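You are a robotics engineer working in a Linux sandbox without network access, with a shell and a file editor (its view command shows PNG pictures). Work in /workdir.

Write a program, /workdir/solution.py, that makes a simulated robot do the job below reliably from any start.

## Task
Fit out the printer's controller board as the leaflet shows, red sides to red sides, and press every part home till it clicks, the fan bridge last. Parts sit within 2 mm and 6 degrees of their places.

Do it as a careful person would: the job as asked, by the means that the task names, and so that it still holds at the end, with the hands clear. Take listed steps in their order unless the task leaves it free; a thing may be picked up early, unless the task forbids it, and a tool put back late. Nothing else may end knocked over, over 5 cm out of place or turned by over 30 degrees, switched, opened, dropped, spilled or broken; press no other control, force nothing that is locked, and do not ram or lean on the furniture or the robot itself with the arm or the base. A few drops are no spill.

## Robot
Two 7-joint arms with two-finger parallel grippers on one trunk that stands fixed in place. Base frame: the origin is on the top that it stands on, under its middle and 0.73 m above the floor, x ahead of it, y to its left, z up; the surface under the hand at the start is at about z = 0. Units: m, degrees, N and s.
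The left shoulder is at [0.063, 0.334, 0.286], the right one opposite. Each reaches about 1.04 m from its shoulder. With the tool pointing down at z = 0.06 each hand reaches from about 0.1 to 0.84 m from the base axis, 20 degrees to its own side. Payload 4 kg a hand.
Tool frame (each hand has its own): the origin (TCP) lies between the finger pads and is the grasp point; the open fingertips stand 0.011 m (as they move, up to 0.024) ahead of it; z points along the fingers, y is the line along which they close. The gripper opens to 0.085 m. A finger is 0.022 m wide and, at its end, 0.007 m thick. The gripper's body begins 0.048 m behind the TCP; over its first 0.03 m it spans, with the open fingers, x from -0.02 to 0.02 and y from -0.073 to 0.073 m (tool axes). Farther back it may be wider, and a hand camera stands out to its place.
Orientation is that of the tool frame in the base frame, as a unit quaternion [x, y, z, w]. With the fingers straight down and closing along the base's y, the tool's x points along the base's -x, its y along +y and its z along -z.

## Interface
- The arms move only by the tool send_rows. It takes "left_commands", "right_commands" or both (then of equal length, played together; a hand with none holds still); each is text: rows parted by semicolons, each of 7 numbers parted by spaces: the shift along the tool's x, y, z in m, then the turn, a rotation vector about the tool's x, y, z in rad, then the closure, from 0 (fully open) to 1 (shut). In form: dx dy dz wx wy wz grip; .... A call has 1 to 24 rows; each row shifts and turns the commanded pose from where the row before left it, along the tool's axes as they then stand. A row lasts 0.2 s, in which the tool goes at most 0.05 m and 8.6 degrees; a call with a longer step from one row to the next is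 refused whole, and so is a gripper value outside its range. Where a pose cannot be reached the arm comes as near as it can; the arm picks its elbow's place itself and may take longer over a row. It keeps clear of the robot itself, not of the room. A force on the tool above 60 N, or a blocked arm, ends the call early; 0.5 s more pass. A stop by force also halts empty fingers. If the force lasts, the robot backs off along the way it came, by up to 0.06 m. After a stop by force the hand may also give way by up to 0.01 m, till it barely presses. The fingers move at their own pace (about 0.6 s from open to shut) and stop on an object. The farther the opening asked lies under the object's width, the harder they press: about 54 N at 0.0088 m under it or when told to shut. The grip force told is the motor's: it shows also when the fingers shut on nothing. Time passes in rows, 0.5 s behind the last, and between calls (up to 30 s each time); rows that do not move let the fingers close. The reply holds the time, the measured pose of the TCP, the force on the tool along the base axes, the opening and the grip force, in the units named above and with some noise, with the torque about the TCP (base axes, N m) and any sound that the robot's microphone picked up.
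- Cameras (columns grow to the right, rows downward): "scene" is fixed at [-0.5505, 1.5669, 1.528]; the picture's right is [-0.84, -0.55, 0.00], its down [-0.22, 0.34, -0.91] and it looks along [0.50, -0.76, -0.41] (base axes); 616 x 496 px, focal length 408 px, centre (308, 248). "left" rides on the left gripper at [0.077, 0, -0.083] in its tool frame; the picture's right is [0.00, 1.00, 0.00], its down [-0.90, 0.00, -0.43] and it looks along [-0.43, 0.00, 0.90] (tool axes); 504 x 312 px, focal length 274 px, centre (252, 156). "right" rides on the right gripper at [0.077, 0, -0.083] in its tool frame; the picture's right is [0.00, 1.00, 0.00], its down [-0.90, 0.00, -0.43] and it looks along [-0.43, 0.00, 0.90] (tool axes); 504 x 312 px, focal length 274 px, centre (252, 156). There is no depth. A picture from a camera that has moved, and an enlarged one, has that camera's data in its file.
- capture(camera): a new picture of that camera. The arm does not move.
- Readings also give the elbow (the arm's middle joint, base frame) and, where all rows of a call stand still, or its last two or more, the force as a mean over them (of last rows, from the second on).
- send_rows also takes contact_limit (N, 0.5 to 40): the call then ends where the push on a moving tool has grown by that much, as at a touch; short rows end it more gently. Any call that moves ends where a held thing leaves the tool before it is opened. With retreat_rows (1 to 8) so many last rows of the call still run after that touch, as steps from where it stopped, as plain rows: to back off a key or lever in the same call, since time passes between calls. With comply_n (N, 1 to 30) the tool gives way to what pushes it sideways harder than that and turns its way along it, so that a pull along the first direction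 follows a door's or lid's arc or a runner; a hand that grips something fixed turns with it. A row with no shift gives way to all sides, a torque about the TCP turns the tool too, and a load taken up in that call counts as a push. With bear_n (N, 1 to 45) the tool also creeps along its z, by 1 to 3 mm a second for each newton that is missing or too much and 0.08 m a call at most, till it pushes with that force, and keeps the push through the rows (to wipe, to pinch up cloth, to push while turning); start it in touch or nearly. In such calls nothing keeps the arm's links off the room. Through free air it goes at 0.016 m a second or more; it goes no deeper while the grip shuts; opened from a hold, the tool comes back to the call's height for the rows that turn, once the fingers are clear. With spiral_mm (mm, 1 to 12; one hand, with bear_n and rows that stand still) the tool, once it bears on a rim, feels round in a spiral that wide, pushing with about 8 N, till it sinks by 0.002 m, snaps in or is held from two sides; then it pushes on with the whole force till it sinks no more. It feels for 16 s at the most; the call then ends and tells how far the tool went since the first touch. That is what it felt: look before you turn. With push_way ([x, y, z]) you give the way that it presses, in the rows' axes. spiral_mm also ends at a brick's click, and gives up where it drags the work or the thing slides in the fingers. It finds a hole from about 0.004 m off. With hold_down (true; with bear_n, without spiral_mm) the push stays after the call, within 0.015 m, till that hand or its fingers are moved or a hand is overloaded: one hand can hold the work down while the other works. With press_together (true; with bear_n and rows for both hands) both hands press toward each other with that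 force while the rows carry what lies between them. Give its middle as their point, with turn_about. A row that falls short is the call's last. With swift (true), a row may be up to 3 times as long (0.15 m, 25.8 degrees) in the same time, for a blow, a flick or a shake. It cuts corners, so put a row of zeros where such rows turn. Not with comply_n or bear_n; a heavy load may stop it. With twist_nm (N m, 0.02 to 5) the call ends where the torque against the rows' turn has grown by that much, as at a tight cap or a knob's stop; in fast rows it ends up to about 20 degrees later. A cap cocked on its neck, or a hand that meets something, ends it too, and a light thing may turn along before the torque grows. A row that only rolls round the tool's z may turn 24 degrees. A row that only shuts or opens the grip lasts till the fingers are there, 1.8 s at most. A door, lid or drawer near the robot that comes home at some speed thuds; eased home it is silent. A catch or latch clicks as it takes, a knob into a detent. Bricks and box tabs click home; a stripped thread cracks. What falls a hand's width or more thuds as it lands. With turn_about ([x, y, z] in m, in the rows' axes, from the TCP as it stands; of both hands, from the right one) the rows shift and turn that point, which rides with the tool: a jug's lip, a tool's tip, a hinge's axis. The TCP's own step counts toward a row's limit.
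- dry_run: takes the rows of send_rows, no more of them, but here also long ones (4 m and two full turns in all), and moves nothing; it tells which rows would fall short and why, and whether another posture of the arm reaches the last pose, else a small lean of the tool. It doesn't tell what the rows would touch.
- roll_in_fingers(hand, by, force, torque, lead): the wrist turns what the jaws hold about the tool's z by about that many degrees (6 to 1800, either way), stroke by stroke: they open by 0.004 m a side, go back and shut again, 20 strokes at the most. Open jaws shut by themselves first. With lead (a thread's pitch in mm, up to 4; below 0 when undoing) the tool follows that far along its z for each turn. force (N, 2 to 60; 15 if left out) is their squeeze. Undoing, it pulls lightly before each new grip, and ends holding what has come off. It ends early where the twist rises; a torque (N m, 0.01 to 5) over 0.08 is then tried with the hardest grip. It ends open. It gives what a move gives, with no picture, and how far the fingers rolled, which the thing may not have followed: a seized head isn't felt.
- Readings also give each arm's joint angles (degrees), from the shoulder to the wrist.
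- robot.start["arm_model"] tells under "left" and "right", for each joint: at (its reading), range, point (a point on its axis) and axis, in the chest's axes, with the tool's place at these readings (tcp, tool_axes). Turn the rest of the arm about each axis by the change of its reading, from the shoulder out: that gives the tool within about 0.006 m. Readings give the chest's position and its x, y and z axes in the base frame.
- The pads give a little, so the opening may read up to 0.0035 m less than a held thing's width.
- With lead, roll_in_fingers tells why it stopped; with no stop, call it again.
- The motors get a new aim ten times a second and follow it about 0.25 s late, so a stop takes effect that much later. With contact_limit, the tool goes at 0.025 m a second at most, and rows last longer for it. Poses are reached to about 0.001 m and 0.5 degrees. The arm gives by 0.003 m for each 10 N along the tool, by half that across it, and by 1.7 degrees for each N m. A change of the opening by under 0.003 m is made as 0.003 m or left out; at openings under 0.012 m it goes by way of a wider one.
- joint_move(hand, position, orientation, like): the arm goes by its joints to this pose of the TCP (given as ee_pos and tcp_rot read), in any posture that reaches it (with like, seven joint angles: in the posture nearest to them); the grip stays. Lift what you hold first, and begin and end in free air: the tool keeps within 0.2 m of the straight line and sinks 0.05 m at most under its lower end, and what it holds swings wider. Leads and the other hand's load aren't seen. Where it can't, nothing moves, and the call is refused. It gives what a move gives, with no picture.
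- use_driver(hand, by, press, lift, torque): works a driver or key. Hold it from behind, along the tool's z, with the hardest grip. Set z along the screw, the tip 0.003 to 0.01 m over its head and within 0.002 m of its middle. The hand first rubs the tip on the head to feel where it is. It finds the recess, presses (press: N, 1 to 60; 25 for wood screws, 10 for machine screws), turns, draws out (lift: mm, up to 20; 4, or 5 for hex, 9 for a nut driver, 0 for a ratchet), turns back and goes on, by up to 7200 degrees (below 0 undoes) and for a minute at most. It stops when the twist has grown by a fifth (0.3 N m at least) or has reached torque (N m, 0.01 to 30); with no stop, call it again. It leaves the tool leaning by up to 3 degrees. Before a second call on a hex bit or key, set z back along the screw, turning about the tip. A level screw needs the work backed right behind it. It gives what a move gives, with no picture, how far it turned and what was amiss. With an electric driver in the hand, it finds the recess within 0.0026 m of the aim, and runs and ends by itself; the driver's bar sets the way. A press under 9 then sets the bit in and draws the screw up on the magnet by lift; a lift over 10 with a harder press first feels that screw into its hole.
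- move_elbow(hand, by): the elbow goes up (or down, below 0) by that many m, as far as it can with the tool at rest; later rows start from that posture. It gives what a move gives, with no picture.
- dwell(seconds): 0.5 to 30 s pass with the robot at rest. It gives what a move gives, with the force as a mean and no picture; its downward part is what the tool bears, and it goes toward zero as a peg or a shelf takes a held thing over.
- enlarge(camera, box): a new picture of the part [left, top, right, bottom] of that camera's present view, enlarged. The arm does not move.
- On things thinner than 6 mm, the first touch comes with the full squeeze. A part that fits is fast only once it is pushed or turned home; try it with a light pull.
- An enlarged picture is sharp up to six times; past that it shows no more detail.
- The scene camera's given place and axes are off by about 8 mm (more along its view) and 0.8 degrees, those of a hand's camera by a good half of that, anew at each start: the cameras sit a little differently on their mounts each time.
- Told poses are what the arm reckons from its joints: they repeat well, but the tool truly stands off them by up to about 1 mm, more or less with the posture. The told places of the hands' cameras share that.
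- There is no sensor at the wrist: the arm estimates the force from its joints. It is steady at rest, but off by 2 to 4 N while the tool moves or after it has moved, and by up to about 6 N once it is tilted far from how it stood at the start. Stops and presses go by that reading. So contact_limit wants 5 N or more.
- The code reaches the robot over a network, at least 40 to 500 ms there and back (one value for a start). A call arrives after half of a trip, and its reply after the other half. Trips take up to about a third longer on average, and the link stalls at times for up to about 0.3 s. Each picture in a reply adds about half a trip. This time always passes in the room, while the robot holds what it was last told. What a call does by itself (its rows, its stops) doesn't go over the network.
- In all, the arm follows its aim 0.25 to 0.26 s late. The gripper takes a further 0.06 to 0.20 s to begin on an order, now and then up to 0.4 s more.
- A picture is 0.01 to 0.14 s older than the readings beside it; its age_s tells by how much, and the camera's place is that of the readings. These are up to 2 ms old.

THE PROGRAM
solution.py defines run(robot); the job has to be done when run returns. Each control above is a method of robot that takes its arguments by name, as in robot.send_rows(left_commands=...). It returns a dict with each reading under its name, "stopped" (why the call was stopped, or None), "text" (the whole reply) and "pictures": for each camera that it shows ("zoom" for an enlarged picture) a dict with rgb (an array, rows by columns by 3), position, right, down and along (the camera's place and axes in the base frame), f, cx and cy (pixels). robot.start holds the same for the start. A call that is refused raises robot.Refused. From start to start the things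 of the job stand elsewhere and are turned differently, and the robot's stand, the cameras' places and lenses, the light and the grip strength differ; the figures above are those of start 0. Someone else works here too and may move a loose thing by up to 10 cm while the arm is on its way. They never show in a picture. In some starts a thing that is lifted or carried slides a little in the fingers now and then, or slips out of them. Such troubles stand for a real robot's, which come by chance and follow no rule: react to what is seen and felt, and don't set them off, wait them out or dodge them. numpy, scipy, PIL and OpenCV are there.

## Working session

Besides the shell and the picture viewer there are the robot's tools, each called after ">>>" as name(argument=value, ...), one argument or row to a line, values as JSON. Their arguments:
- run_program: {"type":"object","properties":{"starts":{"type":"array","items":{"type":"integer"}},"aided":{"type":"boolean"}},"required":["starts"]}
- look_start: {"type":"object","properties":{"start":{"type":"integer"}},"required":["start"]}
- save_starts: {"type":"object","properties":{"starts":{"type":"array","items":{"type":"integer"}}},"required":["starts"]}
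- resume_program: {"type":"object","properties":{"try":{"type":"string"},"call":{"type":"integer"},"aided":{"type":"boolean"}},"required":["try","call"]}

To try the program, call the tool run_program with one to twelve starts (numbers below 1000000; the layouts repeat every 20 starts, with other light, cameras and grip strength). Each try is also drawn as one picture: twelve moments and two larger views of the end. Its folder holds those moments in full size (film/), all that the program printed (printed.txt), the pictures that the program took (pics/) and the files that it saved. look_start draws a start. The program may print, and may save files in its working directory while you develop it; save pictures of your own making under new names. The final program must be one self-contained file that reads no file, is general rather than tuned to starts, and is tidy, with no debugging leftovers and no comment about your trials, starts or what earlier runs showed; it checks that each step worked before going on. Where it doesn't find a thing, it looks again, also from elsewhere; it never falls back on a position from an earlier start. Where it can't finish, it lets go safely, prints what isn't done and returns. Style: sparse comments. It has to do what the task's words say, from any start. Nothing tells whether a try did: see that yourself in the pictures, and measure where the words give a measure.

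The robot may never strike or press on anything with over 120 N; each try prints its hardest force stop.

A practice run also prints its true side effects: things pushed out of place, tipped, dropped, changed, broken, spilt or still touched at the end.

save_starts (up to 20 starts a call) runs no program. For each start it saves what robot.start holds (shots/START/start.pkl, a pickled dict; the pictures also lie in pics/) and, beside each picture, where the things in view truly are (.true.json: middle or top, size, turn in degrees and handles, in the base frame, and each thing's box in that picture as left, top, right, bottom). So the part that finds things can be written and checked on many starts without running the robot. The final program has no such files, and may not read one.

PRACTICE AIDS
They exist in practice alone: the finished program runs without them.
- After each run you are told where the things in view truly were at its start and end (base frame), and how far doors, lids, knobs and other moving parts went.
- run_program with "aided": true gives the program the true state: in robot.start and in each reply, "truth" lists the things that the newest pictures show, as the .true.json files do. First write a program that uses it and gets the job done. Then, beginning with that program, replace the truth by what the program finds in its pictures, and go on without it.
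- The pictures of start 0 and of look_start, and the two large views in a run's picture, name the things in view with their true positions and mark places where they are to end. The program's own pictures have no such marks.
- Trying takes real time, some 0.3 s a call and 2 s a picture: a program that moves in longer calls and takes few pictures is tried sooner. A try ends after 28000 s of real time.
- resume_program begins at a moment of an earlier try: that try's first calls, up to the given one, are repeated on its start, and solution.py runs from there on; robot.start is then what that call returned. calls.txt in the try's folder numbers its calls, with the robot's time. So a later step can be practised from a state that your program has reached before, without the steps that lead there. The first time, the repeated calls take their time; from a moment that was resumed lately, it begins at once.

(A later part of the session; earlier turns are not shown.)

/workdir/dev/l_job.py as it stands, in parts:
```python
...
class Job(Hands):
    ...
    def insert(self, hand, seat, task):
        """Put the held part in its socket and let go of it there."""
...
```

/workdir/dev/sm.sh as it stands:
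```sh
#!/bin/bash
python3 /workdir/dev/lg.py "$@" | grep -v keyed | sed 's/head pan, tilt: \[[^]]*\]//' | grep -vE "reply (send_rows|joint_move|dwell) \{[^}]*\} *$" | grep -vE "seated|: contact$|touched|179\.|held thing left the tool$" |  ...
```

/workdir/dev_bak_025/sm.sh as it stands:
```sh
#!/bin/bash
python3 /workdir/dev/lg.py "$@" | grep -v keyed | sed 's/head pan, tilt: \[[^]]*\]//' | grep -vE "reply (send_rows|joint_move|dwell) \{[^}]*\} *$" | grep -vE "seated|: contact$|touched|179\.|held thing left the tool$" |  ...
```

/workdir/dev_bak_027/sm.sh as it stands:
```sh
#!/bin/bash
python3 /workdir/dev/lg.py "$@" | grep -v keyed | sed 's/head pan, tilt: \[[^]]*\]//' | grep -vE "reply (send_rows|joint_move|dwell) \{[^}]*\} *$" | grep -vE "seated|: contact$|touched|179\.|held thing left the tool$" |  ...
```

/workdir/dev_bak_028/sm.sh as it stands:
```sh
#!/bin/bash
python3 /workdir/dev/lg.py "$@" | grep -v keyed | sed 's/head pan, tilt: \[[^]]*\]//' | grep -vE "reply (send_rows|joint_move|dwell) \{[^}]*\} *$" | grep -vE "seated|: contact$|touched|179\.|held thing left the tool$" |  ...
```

```bash
cd /workdir; cat /tmp/presses.py; cat /tmp/p2.py; cat /tmp/slips.py; grep -n calibrated runs/037*/log.txt runs/036*/log.txt | cut -c1-260
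```

```text
import re,glob,numpy as np,collections,sys
out=[]
for f in sorted(glob.glob('/workdir/runs/0[23]*/log.txt')):
    run=f.split('/')[3]
    if run<'025': continue
    cur=None
    for l in open(f):
        m=re.search(r'\[(\d+) .*aligned (.*) (left|right)',l)
        if m: cur=dict(run=run,call=int(m[1]),name=m[2],hand=m[3],rows=[]); out.append(cur); continue
        m=re.search(r'press \[(.*?)\] \[(.*?)\] (\d)',l)
        if m and cur: cur['rows'].append([*map(float,m[1].split()),*map(float,m[2].split()),int(m[3])])
        if 'eased' in l or 'TROUBLE' in l: cur=None
for p in out: p['rows']=np.array(p['rows']); p['ok']=bool(p['rows'][:,6].any())
if __name__=='__main__':
  by=collections.defaultdict(list)
  for p in out: by[p['name'].split()[-1]].append(p)
  for k,ps in by.items():
    print(k,len(ps),'fail',sum(not p['ok'] for p in ps))
    def stall(p):
        r=p['rows']; r=r[r[:,6]==0]; best=(0,0,0)
        for i in range(len(r)):
            for j in range(i+1,len(r)):
                if r[i,2]-r[j,2]<0.35 and r[j,5]-r[i,5]>best[0]: best=(round(r[j,5]-r[i,5]),round(r[j,2],1),round(r[j,5]))
        return best
    s=sorted((stall(p) for p in ps if p['ok']),reverse=True)
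    print('  ok stalls',s[:14], 'median',s[len(s)//2])
    print('  ok peak',sorted((round(p['rows'][p['rows'][:,6]==0][:,5].max()) for p in ps if p['ok']),reverse=True)[:14])
    print('  fail',[(p['run'][:3]+'_'+p['run'][9:],p['call'],stall(p)) for p in ps if not p['ok']])
import sys; sys.path.insert(0,'/tmp')
from presses import *
np.set_printoptions(precision=1,suppress=True,linewidth=200)
def stall(p):
    r=p['rows']; r=r[r[:,6]==0]; best=(0,0,0)
    for i in range(len(r)):
        for j in range(i+1,len(r)):
            if r[i,2]>3.5 and r[i,2]-r[j,2]<0.35 and r[j,5]-r[i,5]>best[0]: best=(round(r[j,5]-r[i,5]),i,j)
    return best
for kind in ('driver','fuse','plug','stick'):
    ps=[p for p in out if p['name'].endswith(kind)]
    good=[p for p in ps if stall(p)[0]<11]; bad=[p for p in ps if stall(p)[0]>=11]
    def off(p):
        r=p['rows']; k=np.argmax(r[:,5]>5); return r[k,:2]
    print(kind,len(good),len(bad),'good off sd',np.std([off(p) for p in good],0).round(2).tolist(), np.mean([off(p) for p in good],0).round(2).tolist())
    for p in bad:
        s,i,j=stall(p); r=p['rows']; e=r[r[:,6]>0][:1]
        print('  ',p['run'],p['call'],p['hand'],p['ok'],s,'at',r[i,:3],'F',r[i,3:6],'->',r[j,3:6],'end',e[0,:3] if len(e) else r[-1,:3])
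print()
for kind in ('driver','fuse','relay','plug','stick'):
  for hand in ('left','right'):
    ps=[p for p in out if p['name'].endswith(kind) and p['hand']==hand]
    for lab,g in (('good',[p for p in ps if stall(p)[0]<11 and p['ok']]),('bad',[p for p in ps if stall(p)[0]>=11])):
        if not g: continue
        c=np.array([off(p) for p in g]); e=np.array([p['rows'][p['rows'][:,6]>0][0,:6] for p in g if p['ok']]); s=np.array([p['rows'][1,:2] for p in g])
        print(kind,hand,lab,len(g),'first',s.mean(0).round(2).tolist(),'contact',c.mean(0).round(2).tolist(),'end',e.mean(0).round(2).tolist(),e[:,:2].std(0).round(2).tolist())
import pickle,sys,re,glob,numpy as np
sys.path.insert(0,'/workdir/dev'); import st
m=st.lib()
np.set_printoptions(precision=0,suppress=True,linewidth=200)
for d in sorted(sum((glob.glob(f'/workdir/runs/{r}_*') for r in sys.argv[1:]),[])):
    S={}
    with open(d+'/states.pkl','rb') as f:
        while True:
            try: n,s=pickle.load(f); S[n]=s
            except EOFError: break
    L=open(d+'/log.txt').read().splitlines()
    print(d[-12:], 'picks',sum(' grip ' in l for l in L))
    for i,l in enumerate(L):
        if 'reply' in l and 'left the tool' in l:
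            n=int(l[1:].split()[0]); h='left' if '(left hand)' in l else 'right'
            a,b=S[n-1],S[n]
            if not a['held'][h]: print('   not held',n); continue
            name=a['things'][a['held'][h][0]][0]
            g=max(k for k in S if k<n and not S[k]['held'][h])
            sv=next((x for x in L[i:] if ' survey ' in x),None)
            found=[p for nm,p,_ in eval(sv[sv.index('[(') :]) if nm==name] if sv else None
            T=m.pose(b['reply'][h+'_ee_pos'],m.Rotation.from_quat(b['reply'][h+'_tcp_rot']).as_matrix())
            print('  ',n,name,h,'jm' if 'joint_move' in l else 'rows','thud' if 'thud' in l else '','F',a['reply'][h+'_gripper_force'],'since grip %.0f s'%(a['reply']['time_s']-S[g]['reply']['time_s']),'dur %.1f'%(b['reply']['time_s']-a['reply']['time_s']),np.array(a['reply'][h+'_ee_pos'])*1000,np.array(b['reply'][h+'_ee_pos'])*1000,'z',T[:3,2]*10,'->',found)
runs/037_start121/log.txt:2:[64 144s] calibrated 10 4 0.637 [ 0.26  -0.024  0.   ] [array([ -2.193,  -2.389,   0.457, -10.442,  -0.936,   5.365]), array([ 0.111,  1.412,  4.278, -4.841,  3.676,  6.622])]
runs/037_start124/log.txt:3:[67 152s] calibrated 10 4 0.7544 [0.26  0.075 0.   ] [array([ 0.776,  1.404,  5.394, -5.808, -1.666, -1.738]), array([ 4.802,  2.616, -3.756,  1.302, -3.794, -0.307])]
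runs/037_start127/log.txt:3:[63 137s] calibrated 10 4 0.7472 [ 0.26  -0.025  0.   ] [array([  3.239,   2.911,   1.241,  -0.953, -11.687,   8.273]), array([ 2.744,  3.484, -2.49 , -5.74 ,  1.983, -5.515])]
runs/037_start130/log.txt:3:[64 170s] calibrated 10 4 0.6873 [ 0.26  -0.025 -0.   ] [array([ 0.705,  1.728, -9.464,  9.653,  5.542, -5.142]), array([ 2.787,  0.871, -2.729, -0.935, -4.219, -0.013])]
runs/037_start134/log.txt:3:[64 139s] calibrated 10 4 0.7542 [ 0.26  -0.025  0.   ] [array([-0.41 ,  5.507, -1.95 ,  2.908, -1.34 ,  5.634]), array([ 5.314, -0.622,  5.34 , -9.877,  3.933, -0.13 ])]
runs/037_start138/log.txt:3:[64 132s] calibrated 10 4 0.6951 [ 0.26  -0.024 -0.   ] [array([-0.628, -0.812,  6.7  ,  8.389, -6.517, -2.549]), array([-3.401,  3.348,  3.071,  6.513, -6.406,  2.927])]
runs/036_start100/log.txt:2:[67 122s] calibrated 10 4 0.7915 [0.26  0.175 0.   ] [array([-2.911,  3.809,  4.239, -3.949, -2.123,  6.577]), array([ 4.633,  1.234,  0.459,  3.424,  3.081, -5.796])]
runs/036_start103/log.txt:3:[64 143s] calibrated 10 4 0.7394 [ 0.26  -0.026  0.   ] [array([-2.236, -1.779, -4.592,  1.349, -1.86 , -0.372]), array([-1.787,  3.48 ,  7.436, -3.11 , -7.443, -2.183])]
runs/036_start106/log.txt:2:[67 170s] calibrated 10 4 0.7764 [ 0.261  0.075 -0.   ] [array([-0.538,  3.019,  3.076, -9.407, -4.57 ,  6.973]), array([ 2.208, -1.751, -3.16 , -3.336, -6.837, -9.216])]
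runs/036_start109/log.txt:2:[69 133s] calibrated 10 4 0.7732 [0.26  0.225 0.   ] [array([ 0.495,  1.919, -1.843, -1.799,  5.645,  1.487]), array([-2.261,  1.043, -5.684, -0.586,  1.677, -7.681])]
runs/036_start112/log.txt:3:[67 167s] calibrated 10 4 0.7611 [0.26  0.074 0.   ] [array([ 1.769, -2.762, -6.8  ,  5.999, -3.045, -3.931]), array([-0.538,  1.532, -6.575, -6.871,  1.113, -6.367])]
runs/036_start117/log.txt:3:[64 170s] calibrated 10 4 0.7015 [ 0.26  -0.025 -0.   ] [array([  0.417,  -2.528, -11.066,  -6.154,  -5.733,   1.26 ]), array([ 3.339, -5.055, -0.835,  1.392, -2.561,  0.009])]
```

```bash
cd /workdir; W=200 dev/sm.sh 037_start121 2715 | grep -vE " bridge 0\.| held | pick " | cut -c1-150 | head -230
```

```text
2715 #144 survey bridge[133,158,22] plug[210,-349,8] relay[382,-268,6] stick[383,132,31] red fu[295,264,5] blue f[213,-52,15]
2726 aside blue fuse [ 0.211 -0.052 0.015] 1.5007 right 0.0189 0.0279 3.441
2741 lay blue fuse right [0.133 0.028 0.003]
2753 #148 inspect blue fuse 0.9 change [ -0.1 2.0 -1.6 -0.4 -18.6 178.8]
2753 plan blue fuse [0.134 0.028 0.003] 8.3 right 0.0182 0.0272 2.4169 True
2781 TROUBLE the left hand did not get hold of the blue fuse
2785 lay blue fuse right [0.12 0.008 0.003]
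2858 #152 survey bridge[135,159,19] plug[210,-351,4] relay[397,-269,7] stick[384,137,25] red fu[298,267,2] blue f[122,8,1]
2864 plan blue fuse [0.12 0.006 0.002] 8.8 right 0.0182 0.0242 3.3772 True
2945 no click [ 0.701 0.592 -1.465 -0.391 0.416 0.017]
2997 plan blue fuse [0.235 0.038 0.021] 6.6 right 0.0182 0.0272 15.1552 True
3027 TROUBLE the left hand did not get hold of the blue fuse
3100 #167 survey bridge[135,159,19] plug[210,-351,4] relay[397,-269,7] stick[384,137,24] blue f[386,-30,2] red fu[298,267,2]
3106 #168 inspect blue fuse 0.8 change [-2.6 0.6 3.2 0.2 0.1 -0.4 ]
3106 plan blue fuse [ 0.382 -0.029 0.003] 11.1 right 0.0182 0.0272 3.1152 True
3181 #171 survey bridge[135,159,19] plug[210,-350,4] relay[397,-269,7] stick[383,137,24] red fu[298,267,2] blue f[252,-201,6]
3187 aside blue fuse [ 0.25 -0.201 0.007] 1.5329 left 0.0189 0.0279 3.5576
3206 lay blue fuse left [ 0.121 -0.205 0.003]
3221 #175 inspect blue fuse 0.9 change [-0.2 1.7 3.2 1.1 -0.8 -0.3]
3221 plan blue fuse [ 0.124 -0.206 0.002] 10.5 left 0.0182 0.0272 3.3419 True
3339 #180 survey bridge[135,159,19] plug[210,-350,4] relay[397,-269,7] stick[384,137,24] blue f[91,-88,0] red fu[298,267,2]
3345 #181 inspect relay 0.8 change [-0.7 0.9 3.4 -0.0 0.1 0.2]
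3345 plan relay [ 0.394 -0.268 0.008] 3.6 right 0.022 0.031 0.0749 True
3457 #186 survey bridge[135,159,19] plug[210,-351,4] stick[384,137,25] blue f[91,-88,0] red fu[298,267,2] relay[257,-46,19]
3466 #187 inspect relay 0.8 change [ 0.5 0.6 3.0 -1.4 0.2 0.6]
3466 plan relay [ 0.254 -0.046 0.02 ] 9.0 right 0.022 0.031 0.1822 True
3478 TROUBLE the right hand did not get hold of the relay
3547 #189 survey bridge[135,159,19] plug[210,-350,4] stick[384,137,24] blue f[92,-88,0] red fu[298,267,2]
3553 aside bridge [0.134 0.157 0.022] 0.2519 right 0.04 0.049 0.1563
3567 lay bridge right [0.207 0.269 0.022]
3718 #193 survey bridge[212,273,24] plug[210,-350,6] stick[381,138,27] blue f[91,-87,2]
3718 TROUBLE no relay is to be seen
3873 #194 survey bridge[208,273,23] plug[211,-350,7] red fu[289,267,2] stick[382,139,24] blue f[91,-90,3]
3873 TROUBLE no relay is to be seen
4059 #195 survey plug[211,-351,7] stick[382,136,32] blue f[90,-87,2]
4059 TROUBLE no relay is to be seen
4127 #196 survey bridge[209,273,26] plug[210,-350,4] stick[384,137,24] blue f[91,-88,1] red fu[298,267,1]
4127 TROUBLE no relay is to be seen
4284 #197 survey bridge[209,272,24] plug[211,-350,6] red fu[295,266,7] stick[383,138,26] blue f[90,-85,-1] relay[254,-44,18]
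4293 plan relay [ 0.254 -0.046 0.019] 12.1 left 0.022 0.031 0.2506 True
4311 TROUBLE the left hand did not get hold of the relay
4326 plan relay [ 0.254 -0.047 0.019] 16.0 right 0.022 0.031 0.283 True
4338 TROUBLE the right hand did not get hold of the relay
4348 aside relay [ 0.254 -0.046 0.02 ] 0.2172 right 0.022 0.031 0.1621
4362 lay relay right [0.106 0.119 0.008]
4374 plan relay [0.107 0.119 0.008] 3.6 right 0.022 0.031 0.252 True
4585 #210 survey bridge[208,272,20] plug[209,-350,6] stick[382,138,26] blue f[90,-89,3] relay[237,85,9] red fu[293,269,-1]
4594 plan relay [0.236 0.087 0.009] 3.8 right 0.022 0.031 0.4381 True
4682 #214 survey bridge[209,273,24] plug[210,-350,4] relay[239,160,7] stick[383,137,24] red fu[298,267,2] blue f[92,-88,0]
4688 #215 inspect plug 0.9 change [-1.1 -2.9 -0.4 1.4 -1.8 4.9]
4688 plan plug [ 0.211 -0.35 0.007] 4.0 left 0.021 0.03 0.3474 True
4700 TROUBLE the plug has moved
4771 #217 survey bridge[209,273,27] plug[210,-351,4] stick[383,137,24] relay[239,160,7] blue f[91,-88,0] red fu[298,267,2]
4777 #218 inspect plug 0.9 change [-1.2 -2.7 -0.9 1.0 -1.7 4.8]
4777 plan plug [ 0.211 -0.35 0.007] 7.9 left 0.021 0.03 0.6968 True
4788 TROUBLE the plug has moved
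4859 #220 survey bridge[209,273,25] plug[209,-351,4] relay[239,160,7] stick[384,137,25] blue f[91,-88,1] red fu[298,267,2]
4865 #221 inspect plug 0.9 change [-1.3 -2.2 -0.7 1.3 -1.8 4.8]
4865 plan plug [ 0.211 -0.35 0.007] 11.8 left 0.021 0.03 29.518 True
4899 TROUBLE the right hand did not get hold of the plug
4903 lay plug left [ 0.136 -0.182 0.008]
4918 #225 inspect plug 0.9 change [-4.3 1.1 -9.7 -0.8 9.4 0.0]
4918 plan plug [ 0.146 -0.178 0.007] 3.8 left 0.021 0.03 0.6445 True
5009 #233 inspect stick 0.9 change [ 1.2 -3.8 3.6 -0.0 0.2 -0.4]
5009 plan stick [0.38 0.136 0.028] 0.4 right 0.0074 0.0164 0.2804 False
5068 #239 inspect red fuse 0.7 change [ 5.8 -5.0 -2.8 1.7 0.2 -0.1]
5068 plan red fuse [0.291 0.265 0.007] 5.2 right 0.0182 0.0272 4.9796 True
5104 TROUBLE the left hand did not get hold of the red fuse
5108 lay red fuse right [0.162 0.121 0.006]
5120 plan red fuse [0.162 0.12 0.002] 7.9 right 0.0182 0.0272 2.5114 True
5209 #246 survey bridge[209,273,25] relay[239,160,7] red fu[179,143,1] blue f[91,-88,0]
5215 #247 inspect red fuse 0.8 change [ 2.2 1.1 2.8 0.2 -0.2 -0.9]
5215 plan red fuse [0.176 0.141 0.002] 7.9 right 0.0182 0.0272 1.9724 True
5441 #251 survey bridge[205,272,24] relay[232,163,8] red fu[385,-147,3] blue f[89,-88,1]
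5447 #252 inspect red fuse 0.9 change [-2.0 -0.0 2.1 -0.9 -0.0 -0.6 ]
5447 plan red fuse [ 0.385 -0.144 0.003] 10.1 right 0.0182 0.0272 4.0301 True
5528 no click [ 1.264 0.366 2.414 -0.186 -10.731 0.063]
5530  reply send_rows {'contact_limit': 6} stopped in row 2 (left hand): contact (hand on the other arm)
5530 TROUBLE the left hand was stopped: stopped in row 2 (left hand): contact (hand on the other arm)
5536 lay red fuse left [0.11 0.103 0.01 ]
5555 #260 inspect red fuse 0.9 change [ 0.4 8.2 0.4 -0.4 122.7 -130.9]
5555 plan red fuse [0.109 0.102 0.002] 10.4 right 0.0182 0.0272 3.4116 True
5636 #263 survey bridge[209,273,26] relay[239,160,8] red fu[201,93,0] blue f[91,-88,0]
5642 plan red fuse [0.198 0.092 0.003] 7.9 right 0.0182 0.0272 2.5268 True
5672 TROUBLE the left hand did not get hold of the red fuse
5676 lay red fuse right [0.137 0.142 0.003]
5751 #268 survey bridge[209,273,25] relay[239,160,7] red fu[139,143,0] blue f[92,-88,2]
5757 #269 inspect red fuse 0.9 change [-1.0 -2.3 -2.8 0.6 -0.1 -0.4]
5757 plan red fuse [0.137 0.141 0.003] 10.4 right 0.0182 0.0272 3.6064 True
5959 #272 survey bridge[208,270,20] relay[229,160,8] red fu[194,167,7]
5965 #273 inspect red fuse 0.9 change [-2.2 5.0 2.2 2.0 0.6 -1.2 ]
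5965 aside red fuse [0.191 0.168 0.002] 1.4233 right 0.0189 0.0279 4.2774
5980 lay red fuse right [0.113 0.146 0.003]
5992 plan red fuse [0.115 0.147 0.002] 8.0 right 0.0182 0.0272 3.1131 True
6022 TROUBLE the left hand did not get hold of the red fuse
6028 lay red fuse right [0.324 0.262 0.004]
6045 #280 inspect red fuse 0.8 change [-2.2 -0.6 2.2 0.5 -0.3 -0.4]
6045 plan red fuse [0.321 0.262 0.003] 8.0 left 0.0182 0.0272 2.1085 True
6076 TROUBLE the right hand did not get hold of the red fuse
6083 lay red fuse left [0.323 0.251 0.004]
6150 #284 survey bridge[209,273,26] relay[239,160,7] red fu[331,254,3] blue f[91,-88,1]
6157 #285 inspect red fuse 0.8 change [-8.0 -1.9 3.1 -0.8 0.6 -0.1]
6157 plan red fuse [0.323 0.252 0.005] 5.2 left 0.0182 0.0272 1.7928 True
6329 #288 survey bridge[207,273,17] relay[235,161,8] red fu[331,221,4]
6336 plan red fuse [0.324 0.225 0.003] 10.5 left 0.0182 0.0272 4.0791 True
6447 #294 survey bridge[209,273,25] relay[239,160,7] blue f[91,-88,1] red fu[249,-60,13]
6456 plan blue fuse [ 0.09 -0.089 0.002] 8.1 left 0.0182 0.0272 3.1681 True
6542 TROUBLE the blue fuse is not in the right hand as it should be
6546 lay blue fuse right [0.127 0.08 0.01 ]
6558 #303 inspect blue fuse 0.2 change [ -7.9 3.7 -0.6 -61.7 -67.3 60.0]
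6558 TROUBLE the blue fuse is not where it was
6608 #304 survey bridge[209,273,25] relay[239,160,7] blue f[146,97,1] red fu[249,-60,13]
6614 #305 inspect blue fuse 0.9 change [-1.7 -2.0 -2.6 0.3 -0.1 -0.3 ]
6614 plan blue fuse [0.143 0.095 0.003] 11.4 right 0.0182 0.0272 3.1925 True
6642 TROUBLE the left hand did not get hold of the blue fuse
6644 lay blue fuse right [0.321 0.259 0.004]
6661 plan blue fuse [0.319 0.259 0.003] 12.8 right 0.0182 0.0272 4.5142 True
6760 no click [-0.404 0.192 -0.198 0.005 -0.878 0.2 ]
6803 #319 inspect blue fuse 0.8 change [ -2.8 -1.4 7.4 -96.0 -0.1 0.0]
6803 pushed False [ -2.839 -1.492 7.45 -96.058 -0.185 0.028]
6812 aside blue fuse [0.232 0.037 0.021] 3.2783 right 0.0189 0.0249 21.532
6827 lay blue fuse right [0.14 0.123 0.003]
6839 #323 inspect blue fuse 0.8 change [-0.7 1.1 -0.3 10.4 -0.1 -0.7]
6839 plan blue fuse [0.141 0.123 0.002] 10.1 right 0.0182 0.0272 4.0052 True
6922 TROUBLE the blue fuse is not in the left hand as it should be
6926 lay blue fuse left [ 0.131 -0.04 0.01 ]
7001 #332 survey bridge[209,273,25] relay[239,160,7] red fu[249,-60,13] blue f[115,-51,8]
7007 plan blue fuse [ 0.115 -0.052 0.009] 4.5 right 0.0042 0.0132 16.4564 True
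7039 TROUBLE the blue fuse is not in the left hand as it should be
7047 lay blue fuse left [0.373 0.258 0.01 ]
7059 #338 inspect blue fuse 0.8 change [ -2.2 -4.6 1.8 -86.7 -0.8 -0.3]
7059 plan blue fuse [0.368 0.256 0.003] 10.4 left 0.0182 0.0272 3.2815 True
7094 TROUBLE the right hand did not get hold of the blue fuse
7102 lay blue fuse left [0.329 0.259 0.005]
7114 plan blue fuse [0.329 0.262 0.003] 10.1 left 0.0182 0.0272 3.4286 True
7146 TROUBLE the right hand did not get hold of the blue fuse
7154 lay blue fuse left [0.36 0.258 0.004]
7166 plan blue fuse [0.36 0.26 0.004] 10.4 left 0.0182 0.0272 2.6989 True
7231 #349 survey bridge[209,273,26] relay[239,160,7] red fu[249,-60,13]
7231 TROUBLE no blue fuse is to be seen
7401 #350 survey bridge[209,270,20] relay[236,161,10] red fu[247,-60,14] blue f[247,-33,15]
7410 drag blue fuse left [ 0.242 -0.032 0.044] 30.0983 [0.015 0.026 0. ]
7442 aside blue fuse [ 0.262 -0.011 0.014] 2.4176 right 0.0189 0.0249 3.3498
7457 lay blue fuse right [0.132 0.079 0.004]
7469 #355 inspect relay 0.8 change [-1.4 2.0 2.0 0.6 0.2 0.4]
7469 plan relay [0.235 0.159 0.008] 3.8 right 0.022 0.031 0.2145 True
7546 no click [ 1.106 -0.604 5.596 0.177 -0.391 0.054]
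7578 no click [-0.613 0.191 6.657 0.12 0.189 0.163]
```

```bash
cd /workdir; grep -B3 'did not get hold' runs/037_start121/log.txt | grep -E "grip|touched|TROUBLE" | cut -c1-150; echo; grep -E ' grip ' runs/037_start121/log.txt | awk '$5<0.005' | cut -c1-120; echo; grep -hE ' grip ' runs/037_start1{24,27,30,34,38}/log.txt | awk '$5<0.005' | cut -c1-120
```

```text
[2778 5735s] touched left False 0.0 -0.1654
[2779 5737s] grip left 0.0051 0.0 32.3 [ 0.18   0.288 -0.948]
[2781 5740s] TROUBLE the left hand did not get hold of the blue fuse
[3024 6270s] touched left False 0.0 0.4681
[3025 6271s] grip left 0.0051 0.0 34.5 [ 0.36  -0.841 -0.463]
[3027 6275s] TROUBLE the left hand did not get hold of the blue fuse
[3475 7320s] touched right False 0.0 -0.0069
[3476 7322s] grip right 0.022 0.0188 0.7 [ 0.005  0.013 -1.293]
[3478 7325s] TROUBLE the right hand did not get hold of the relay
[4308 8765s] touched left False 0.0 0.7719
[4309 8766s] grip left 0.022 0.0184 0.0 [-0.107  0.329 -0.772]
[4311 8770s] TROUBLE the left hand did not get hold of the relay
[4335 8816s] touched right False 0.0 -0.2973
[4336 8817s] grip right 0.022 0.0184 0.2 [ 0.865  0.218 -1.302]
[4338 8820s] TROUBLE the right hand did not get hold of the relay
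[4896 10062s] touched right False 0.0 0.1879
[4897 10063s] grip right 0.0142 0.0 32.6 [-0.151 -0.343 -1.091]
[4899 10067s] TROUBLE the right hand did not get hold of the plug
[5101 10482s] touched left False 0.0 0.7821
[5102 10484s] grip left 0.0051 0.0 35.1 [ 0.426  0.374 -1.728]
[5104 10487s] TROUBLE the left hand did not get hold of the red fuse
[5669 11519s] touched left False 0.0 0.0969
[5670 11520s] grip left 0.0051 0.0 32.4 [ 0.35   0.29  -0.389]
[5672 11524s] TROUBLE the left hand did not get hold of the red fuse
[6019 12192s] touched left False 0.0 -0.2967
[6020 12194s] grip left 0.0051 0.0 32.3 [ 0.992 -0.3   -0.968]
[6022 12198s] TROUBLE the left hand did not get hold of the red fuse
[6073 12318s] touched right False 0.0 0.7015
[6074 12319s] grip right 0.0051 0.0 34.1 [-0.008  0.465 -1.587]
[6076 12323s] TROUBLE the right hand did not get hold of the red fuse
[6639 13582s] touched left False 0.0 0.2427
[6640 13584s] grip left 0.0051 0.0 33.0 [-0.758  0.203 -0.793]
[6642 13587s] TROUBLE the left hand did not get hold of the blue fuse
[7091 14546s] touched right False 0.0 -0.4764
[7092 14548s] grip right 0.0051 0.0 34.2 [-0.145 -0.343  0.399]
[7094 14551s] TROUBLE the right hand did not get hold of the blue fuse
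[7143 14652s] touched right False 0.0 -0.0056
[7144 14653s] grip right 0.0051 0.0 34.7 [ 0.027 -0.915 -1.154]
[7146 14657s] TROUBLE the right hand did not get hold of the blue fuse

[7017 14398s] grip right 0.0042 0.004 39.3 [ 0.458  0.511 -0.17 ]

[663 1484s] grip right 0.0042 0.0044 42.9 [-0.282  0.631  0.021]
```

```bash
cd /workdir; cat > /tmp/p3.py <<'E'
import sys; sys.path.insert(0,'/tmp')
from presses import *
def stall(p):
    r=p['rows']; r=r[r[:,6]==0]; best=(0,0,0)
    for i in range(len(r)):
        for j in range(i+1,len(r)):
            if r[i,2]>3.5 and r[i,2]-r[j,2]<0.35 and r[j,5]-r[i,5]>best[0]: best=(round(r[j,5]-r[i,5]),i,j)
    return best
by=collections.defaultdict(list)
for p in out: by[p['run']].append(p)
for k,ps in by.items():
    if k>='032': print(k,len(ps),'stalls',sum(stall(p)[0]>=11 for p in ps),'fail',sum(not p['ok'] for p in ps))
E
python3 /tmp/p3.py; grep -c TROUBLE runs/037*/log.txt; for r in runs/037*; do echo $r $(grep -c "snap" $r/log.txt) $(tail -1 $r/log.txt | cut -c1-20); done
```

```text
032_start16 10 stalls 0 fail 0
032_start21 10 stalls 1 fail 0
032_start30 10 stalls 2 fail 0
032_start33 10 stalls 2 fail 0
032_start35 8 stalls 1 fail 0
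032_start39 10 stalls 1 fail 0
033_start40 11 stalls 2 fail 1
033_start43 10 stalls 2 fail 0
033_start46 10 stalls 0 fail 0
033_start55 10 stalls 1 fail 0
034_start42 8 stalls 1 fail 0
034_start45 10 stalls 0 fail 0
034_start47 10 stalls 0 fail 0
034_start48 8 stalls 2 fail 0
035_start48 1 stalls 0 fail 0
036_start100 10 stalls 0 fail 0
036_start103 10 stalls 2 fail 0
036_start106 10 stalls 1 fail 0
036_start109 10 stalls 3 fail 0
036_start112 14 stalls 6 fail 4
036_start117 12 stalls 2 fail 2
037_start121 24 stalls 17 fail 17
037_start124 11 stalls 1 fail 1
037_start127 10 stalls 1 fail 0
037_start130 11 stalls 2 fail 1
037_start134 10 stalls 0 fail 0
037_start138 10 stalls 0 fail 0
runs/037_start121/log.txt:54
runs/037_start124/log.txt:7
runs/037_start127/log.txt:0
runs/037_start130/log.txt:2
runs/037_start134/log.txt:5
runs/037_start138/log.txt:0
runs/037_start121 7 [7610 15568s] #368 s
runs/037_start124 10 [1788 3599s] #115 se
runs/037_start127 10 [1011 1924s] #85 sea
runs/037_start130 10 [1270 2936s] #98 sea
runs/037_start134 10 [1680 3201s] #111 se
runs/037_start138 10 [1034 1835s] #83 sea
```

```bash
cd /workdir; cat dev/show.py; cat dev/e_edges.py; sed -n '/^def calibrate/,/^def /p' dev/g_find.py; sed -n '/^class View/,/^class /p' dev/*.py | head -70
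```

```text
import sys,glob,cv2,numpy as np
d=glob.glob(f'/workdir/runs/{sys.argv[1]}')[0]; fs=[]
for a in sys.argv[2:]:
    if '-' in a and a[0].isdigit():
        lo,hi=map(int,a.split('-')); fs+=[f for n in range(lo,hi+1) for f in glob.glob(f'{d}/f{n:03d}_*.jpg')]
    elif a.isdigit(): fs+=glob.glob(f'{d}/f{int(a):03d}_*.jpg')
    else: fs+=sorted(glob.glob(f'{d}/f*_{a}.jpg'))
ims=[cv2.imread(f) for f in fs]
if len(ims)==1: cv2.imwrite('/workdir/pics/v.png',ims[0]); sys.exit()
t=[im[:,i:i+504] for im in ims if im.shape[0]==312 for i in range(0,im.shape[1],504)]
t=[x[:,62:442] for x in t]
k=0
for f,im in zip(fs,ims):
    if im.shape[0]==312:
        t[k]=np.ascontiguousarray(t[k]); cv2.putText(t[k],f.split('/')[-1][1:-4],(3,305),0,.5,(0,255,255),1); k+=im.shape[1]//504
C=min(5,len(t)); t+=[0*t[0]]*(-len(t)%C)
cv2.imwrite('/workdir/pics/v.png',np.vstack([np.hstack(t[i:i+C]) for i in range(0,len(t),C)]))

# ---------------------------------------------------------------- pictures and edge fitting

PICTURE, FOCAL = np.array([504.0, 312.0]), 273.9


class View:
    """One picture of a hand's camera, with the fingers that may hide things in it."""

    def __init__(self, arms, hand, picture):
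        self.hand, self.mounts, self.rgb, self.f = hand, arms.mount, picture["rgb"], picture["f"]
        self.centre = np.array([picture["cx"], picture["cy"]]) - 0.5
        self.size = np.array(self.rgb.shape[1::-1])
        axes = np.array([picture[k] for k in ("right", "down", "along")]).T
        self.told = pose(picture["position"], Rotation.from_matrix(axes).as_matrix())
        self.fingers = [(finger_shape(arms.opening(h)), arms.tool(h)) for h in HANDS]
        self.gain, self.nudge = arms.gain[hand], np.zeros(6)
        self.smooth = cv2.GaussianBlur(np.sqrt(self.rgb.astype(np.float32) / 255), (0, 0), 0.9)

    @property
    def pose(self):
        return self.told @ self.mounts[self.hand]

    def project(self, points, camera=None):
        Q = apply(inv(self.pose if camera is None else camera), points)
        return self.f * Q[..., :2] / np.maximum(Q[..., 2:], 0.01) + self.centre

    def rays(self, pixels):
        xy = (np.asarray(pixels) - self.centre) / self.f
        return np.concatenate([xy, np.ones(xy.shape[:-1] + (1,))], -1) @ self.pose[:3, :3].T

    def inside(self, pixels, border):
        return ((pixels >= border) & (pixels <= self.size - 1 - border)).all(-1)

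    def hidden(self, points, others=()):
        eye, covered = self.pose[:3, 3], np.zeros(len(points), bool)
        for shape, T in [*self.fingers, *others]:
            covered |= shape.cast(apply(inv(T), eye), (points - eye) @ T[:3, :3]).min(0) < 0.997
        return covered


def find_edges(view, camera, shape, T, reach, others):
    """Model edge samples, the planes through the camera in which they show, their weights, a pixel's size, and how many are due."""
    index = shape.outline(apply(inv(T), camera[:3, 3]))
    points = apply(T, shape.points[index])
    pixels, scale = view.project(points, camera), view.f / np.maximum(apply(inv(camera), points)[:, 2], 0.01)
    along = view.project(points + 1e-4 * shape.tangents[index] @ T[:3, :3].T, camera) - pixels
    framed = view.inside(pixels, 3) & (np.linalg.norm(along, axis=1) > 0.3e-4 * scale)
    keep = framed & ~view.hidden(points, others)
    due = max(keep.sum(), 0.2 * framed.sum())
    if not keep.any():
        return index[:0], np.zeros((0, 3)), np.zeros(0), 1.0, due
    index, pixels, along, scale = index[keep], pixels[keep], unit(along[keep]), np.median(scale[keep])
    across, span = along[:, ::-1] * [1, -1], int(max(3, np.ceil(2 * reach * scale)))
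    steps = np.arange(-span - 1, span + 2)
    grids = [(pixels[:, None] + steps[:, None] * across[:, None] + t * along[:, None]).astype(np.float32) for t in (-1.5, 0, 1.5)]
    profile = sum(cv2.remap(view.smooth, g[..., 0], g[..., 1], cv2.INTER_LINEAR, borderMode=cv2.BORDER_REPLICATE) for g in grids) / 3
    slope, steps = np.linalg.norm(profile[:, 2:] - profile[:, :-2], axis=2), steps[2:-2]
    peaks = slope[:, 1:-1] * ((slope[:, 1:-1] >= slope[:, :-2]) & (slope[:, 1:-1] >= slope[:, 2:]))
    rows, k = np.arange(len(index)), (np.sqrt(peaks) * np.exp(-0.5 * (steps / (reach * scale + 1)) ** 2)).argmax(1)
    a, b, c = slope[rows, k], slope[rows, k + 1], slope[rows, k + 2]
    offset = steps[k] + np.clip(0.5 * (a - c) / np.minimum(a - 2 * b + c, -1e-6), -0.5, 0.5)
    found = (pixels + offset[:, None] * across - view.centre) / view.f
    planes = unit(np.c_[across, -(across * found).sum(1)])
    return index, planes, np.clip((peaks[rows, k] - 0.015) / 0.07, 0, 1), 1 / scale, due


def fit_edges(shape, T, views, reaches, slack=(3, 3, 3, 15, 15, 15), others=(), wander=0.6, calibrate=False):
    """Refine a pose (slack in mm and degrees); gives it, as the first view has it, and the share of edges borne out."""
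    stances = []
    for view in views:
        view.stance = next((i for i, S in enumerate(stances) if np.abs(S - view.told).max() < 0.001), len(stances))
        stances += [view.told] * (view.stance == len(stances))
    # The unknowns, six each: the shape's pose, both camera mounts, and the error of every stance.
    spread = np.r_[slack, [4, 4, 4, 0.6, 0.6, 0.6] * 2, np.tile(wander * np.repeat([1, 0.2], 3), len(stances))]
    spread = spread.reshape(-1, 6) * np.repeat([MM, np.pi / 180], 3)
    spread[1:4] *= 1 if calibrate else 1e-3
    state, support = np.zeros_like(spread), 0.0
    for view in views if calibrate else ():
        state[3 + view.stance] = view.nudge
    for reach in np.array(reaches) * MM:
        H, g, good, seen = np.diag(spread.ravel() ** -2), (state / spread ** 2).ravel(), 0.0, 1e-9
        S = T @ twist(state[0])
        for view in views:
            blocks = [0, 1 + HANDS.index(view.hand), 3 + view.stance]
            camera = view.pose @ twist(state[blocks[1]] + state[blocks[2]])
            index, planes, weight, pixel, due = find_edges(view, camera, shape, S, reach, others)
            relative, local = inv(camera) @ S, shape.points[index]
            points, normals = apply(relative, local), planes @ relative[:3, :3]
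            miss, own = (points * planes).sum(1), -np.c_[planes, np.cross(points, planes)]
            J = np.c_[normals @ twist(state[0])[:3, :3].T, np.cross(local, normals), own, own]
            good, seen = good + weight @ np.exp(-0.5 * (miss / (0.15 * MM + 0.5 * pixel)) ** 2), seen + due
            weight = weight / (1 + (miss / (0.4 * reach + 0.4 * pixel)) ** 2) / (0.3 * MM + 1.5 * pixel + 0.5 * reach) ** 2
            columns = (6 * np.array(blocks)[:, None] + np.arange(6)).ravel()
            H[np.ix_(columns, columns)] += J.T @ (J * weight[:, None])
            g[columns] += J.T @ (weight * miss)
        state, support = state - np.linalg.solve(H, g).reshape(-1, 6), good / seen
    if calibrate:
        for hand, change in zip(HANDS, state[1:3]):
            views[0].mounts[hand] = views[0].mounts[hand] @ twist(change)
    return T @ twist(state[0]), support

def calibrate(board, views, random):
    """Find the board's pose together with the way each camera sits on its hand."""
    for view in views:
        seeds = np.array([shifted(board.pose, (x * MM, y * MM, 0)) for x in range(-22, 23, 2) for y in range(-22, 23, 2)])
        T = search(BOARD, seeds, [Scan(view)], [(6, 20, 2, 1), (3, 24, 1, 0.5), (2, 24, 0.5, 0.2)], random, LEVEL, 1200)[0][0]
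        view.nudge = untwist(inv(view.pose) @ board.pose @ inv(T) @ view.pose)
    reaches = 2, 2, 1.5, 1.5, 1, 1, 1, 0.7, 0.7, 0.5, 0.5, 0.4, 0.3, 0.3
    board.pose, support = fit_edges(BOARD, board.pose, views, reaches, (20, 20, 0.5, 0.1, 0.1, 5), wander=0.4, calibrate=True)
    return support


def find_leaflet(views, board):
class View:
    """One picture of a hand's camera, with the fingers that may hide things in it."""

    def __init__(self, arms, hand, picture):
        self.hand, self.mounts, self.rgb, self.f = hand, arms.mount, picture["rgb"], picture["f"]
        self.centre = np.array([picture["cx"], picture["cy"]]) - 0.5
        self.size = np.array(self.rgb.shape[1::-1])
        axes = np.array([picture[k] for k in ("right", "down", "along")]).T
        self.told = pose(picture["position"], Rotation.from_matrix(axes).as_matrix())
        self.fingers = [(finger_shape(arms.opening(h)), arms.tool(h)) for h in HANDS]
        self.gain, self.nudge = arms.gain[hand], np.zeros(6)
        self.smooth = cv2.GaussianBlur(np.sqrt(self.rgb.astype(np.float32) / 255), (0, 0), 0.9)

    @property
    def pose(self):
        return self.told @ self.mounts[self.hand]

    def project(self, points, camera=None):
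        Q = apply(inv(self.pose if camera is None else camera), points)
        return self.f * Q[..., :2] / np.maximum(Q[..., 2:], 0.01) + self.centre

    def rays(self, pixels):
        xy = (np.asarray(pixels) - self.centre) / self.f
        return np.concatenate([xy, np.ones(xy.shape[:-1] + (1,))], -1) @ self.pose[:3, :3].T

    def inside(self, pixels, border):
        return ((pixels >= border) & (pixels <= self.size - 1 - border)).all(-1)

    def hidden(self, points, others=()):
        eye, covered = self.pose[:3, 3], np.zeros(len(points), bool)
        for shape, T in [*self.fingers, *others]:
            covered |= shape.cast(apply(inv(T), eye), (points - eye) @ T[:3, :3]).min(0) < 0.997
        return covered


def find_edges(view, camera, shape, T, reach, others):
    """Model edge samples, the planes through the camera in which they show, their weights, a pixel's size, and how many are due."""
    index = shape.outline(apply(inv(T), camera[:3, 3]))
    points = apply(T, shape.points[index])
    pixels, scale = view.project(points, camera), view.f / np.maximum(apply(inv(camera), points)[:, 2], 0.01)
    along = view.project(points + 1e-4 * shape.tangents[index] @ T[:3, :3].T, camera) - pixels
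    framed = view.inside(pixels, 3) & (np.linalg.norm(along, axis=1) > 0.3e-4 * scale)
    keep = framed & ~view.hidden(points, others)
    due = max(keep.sum(), 0.2 * framed.sum())
    if not keep.any():
        return index[:0], np.zeros((0, 3)), np.zeros(0), 1.0, due
    index, pixels, along, scale = index[keep], pixels[keep], unit(along[keep]), np.median(scale[keep])
    across, span = along[:, ::-1] * [1, -1], int(max(3, np.ceil(2 * reach * scale)))
    steps = np.arange(-span - 1, span + 2)
    grids = [(pixels[:, None] + steps[:, None] * across[:, None] + t * along[:, None]).astype(np.float32) for t in (-1.5, 0, 1.5)]
    profile = sum(cv2.remap(view.smooth, g[..., 0], g[..., 1], cv2.INTER_LINEAR, borderMode=cv2.BORDER_REPLICATE) for g in grids) / 3
    slope, steps = np.linalg.norm(profile[:, 2:] - profile[:, :-2], axis=2), steps[2:-2]
    peaks = slope[:, 1:-1] * ((slope[:, 1:-1] >= slope[:, :-2]) & (slope[:, 1:-1] >= slope[:, 2:]))
    rows, k = np.arange(len(index)), (np.sqrt(peaks) * np.exp(-0.5 * (steps / (reach * scale + 1)) ** 2)).argmax(1)
    a, b, c = slope[rows, k], slope[rows, k + 1], slope[rows, k + 2]
    offset = steps[k] + np.clip(0.5 * (a - c) / np.minimum(a - 2 * b + c, -1e-6), -0.5, 0.5)
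    found = (pixels + offset[:, None] * across - view.centre) / view.f
    planes = unit(np.c_[across, -(across * found).sum(1)])
    return index, planes, np.clip((peaks[rows, k] - 0.015) / 0.07, 0, 1), 1 / scale, due


def fit_edges(shape, T, views, reaches, slack=(3, 3, 3, 15, 15, 15), others=(), wander=0.6, calibrate=False):
    """Refine a pose (slack in mm and degrees); gives it, as the first view has it, and the share of edges borne out."""
    stances = []
    for view in views:
        view.stance = next((i for i, S in enumerate(stances) if np.abs(S - view.told).max() < 0.001), len(stances))
        stances += [view.told] * (view.stance == len(stances))
    # The unknowns, six each: the shape's pose, both camera mounts, and the error of every stance.
    spread = np.r_[slack, [4, 4, 4, 0.6, 0.6, 0.6] * 2, np.tile(wander * np.repeat([1, 0.2], 3), len(stances))]
    spread = spread.reshape(-1, 6) * np.repeat([MM, np.pi / 180], 3)
```

```bash
cd /workdir; python3 dev/lg.py 037_start121 2753 2790 | cut -c1-200; python3 dev/show.py 037_start121 149-151
```

```text
2753 #148 inspect blue fuse 0.9 change [ -0.1 2.0 -1.6 -0.4 -18.6 178.8]
2753 plan blue fuse [0.134 0.028 0.003] 8.3 right 0.0182 0.0272 2.4169 True
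2762  reply send_rows {'contact_limit': 6} stopped in row 9 (right hand): contact
2762 touched right True 0.005 -2.074
2778 touched left False 0.0 -0.1654
2781 TROUBLE the left hand did not get hold of the blue fuse
2785 lay blue fuse right [0.12 0.008 0.003]
```

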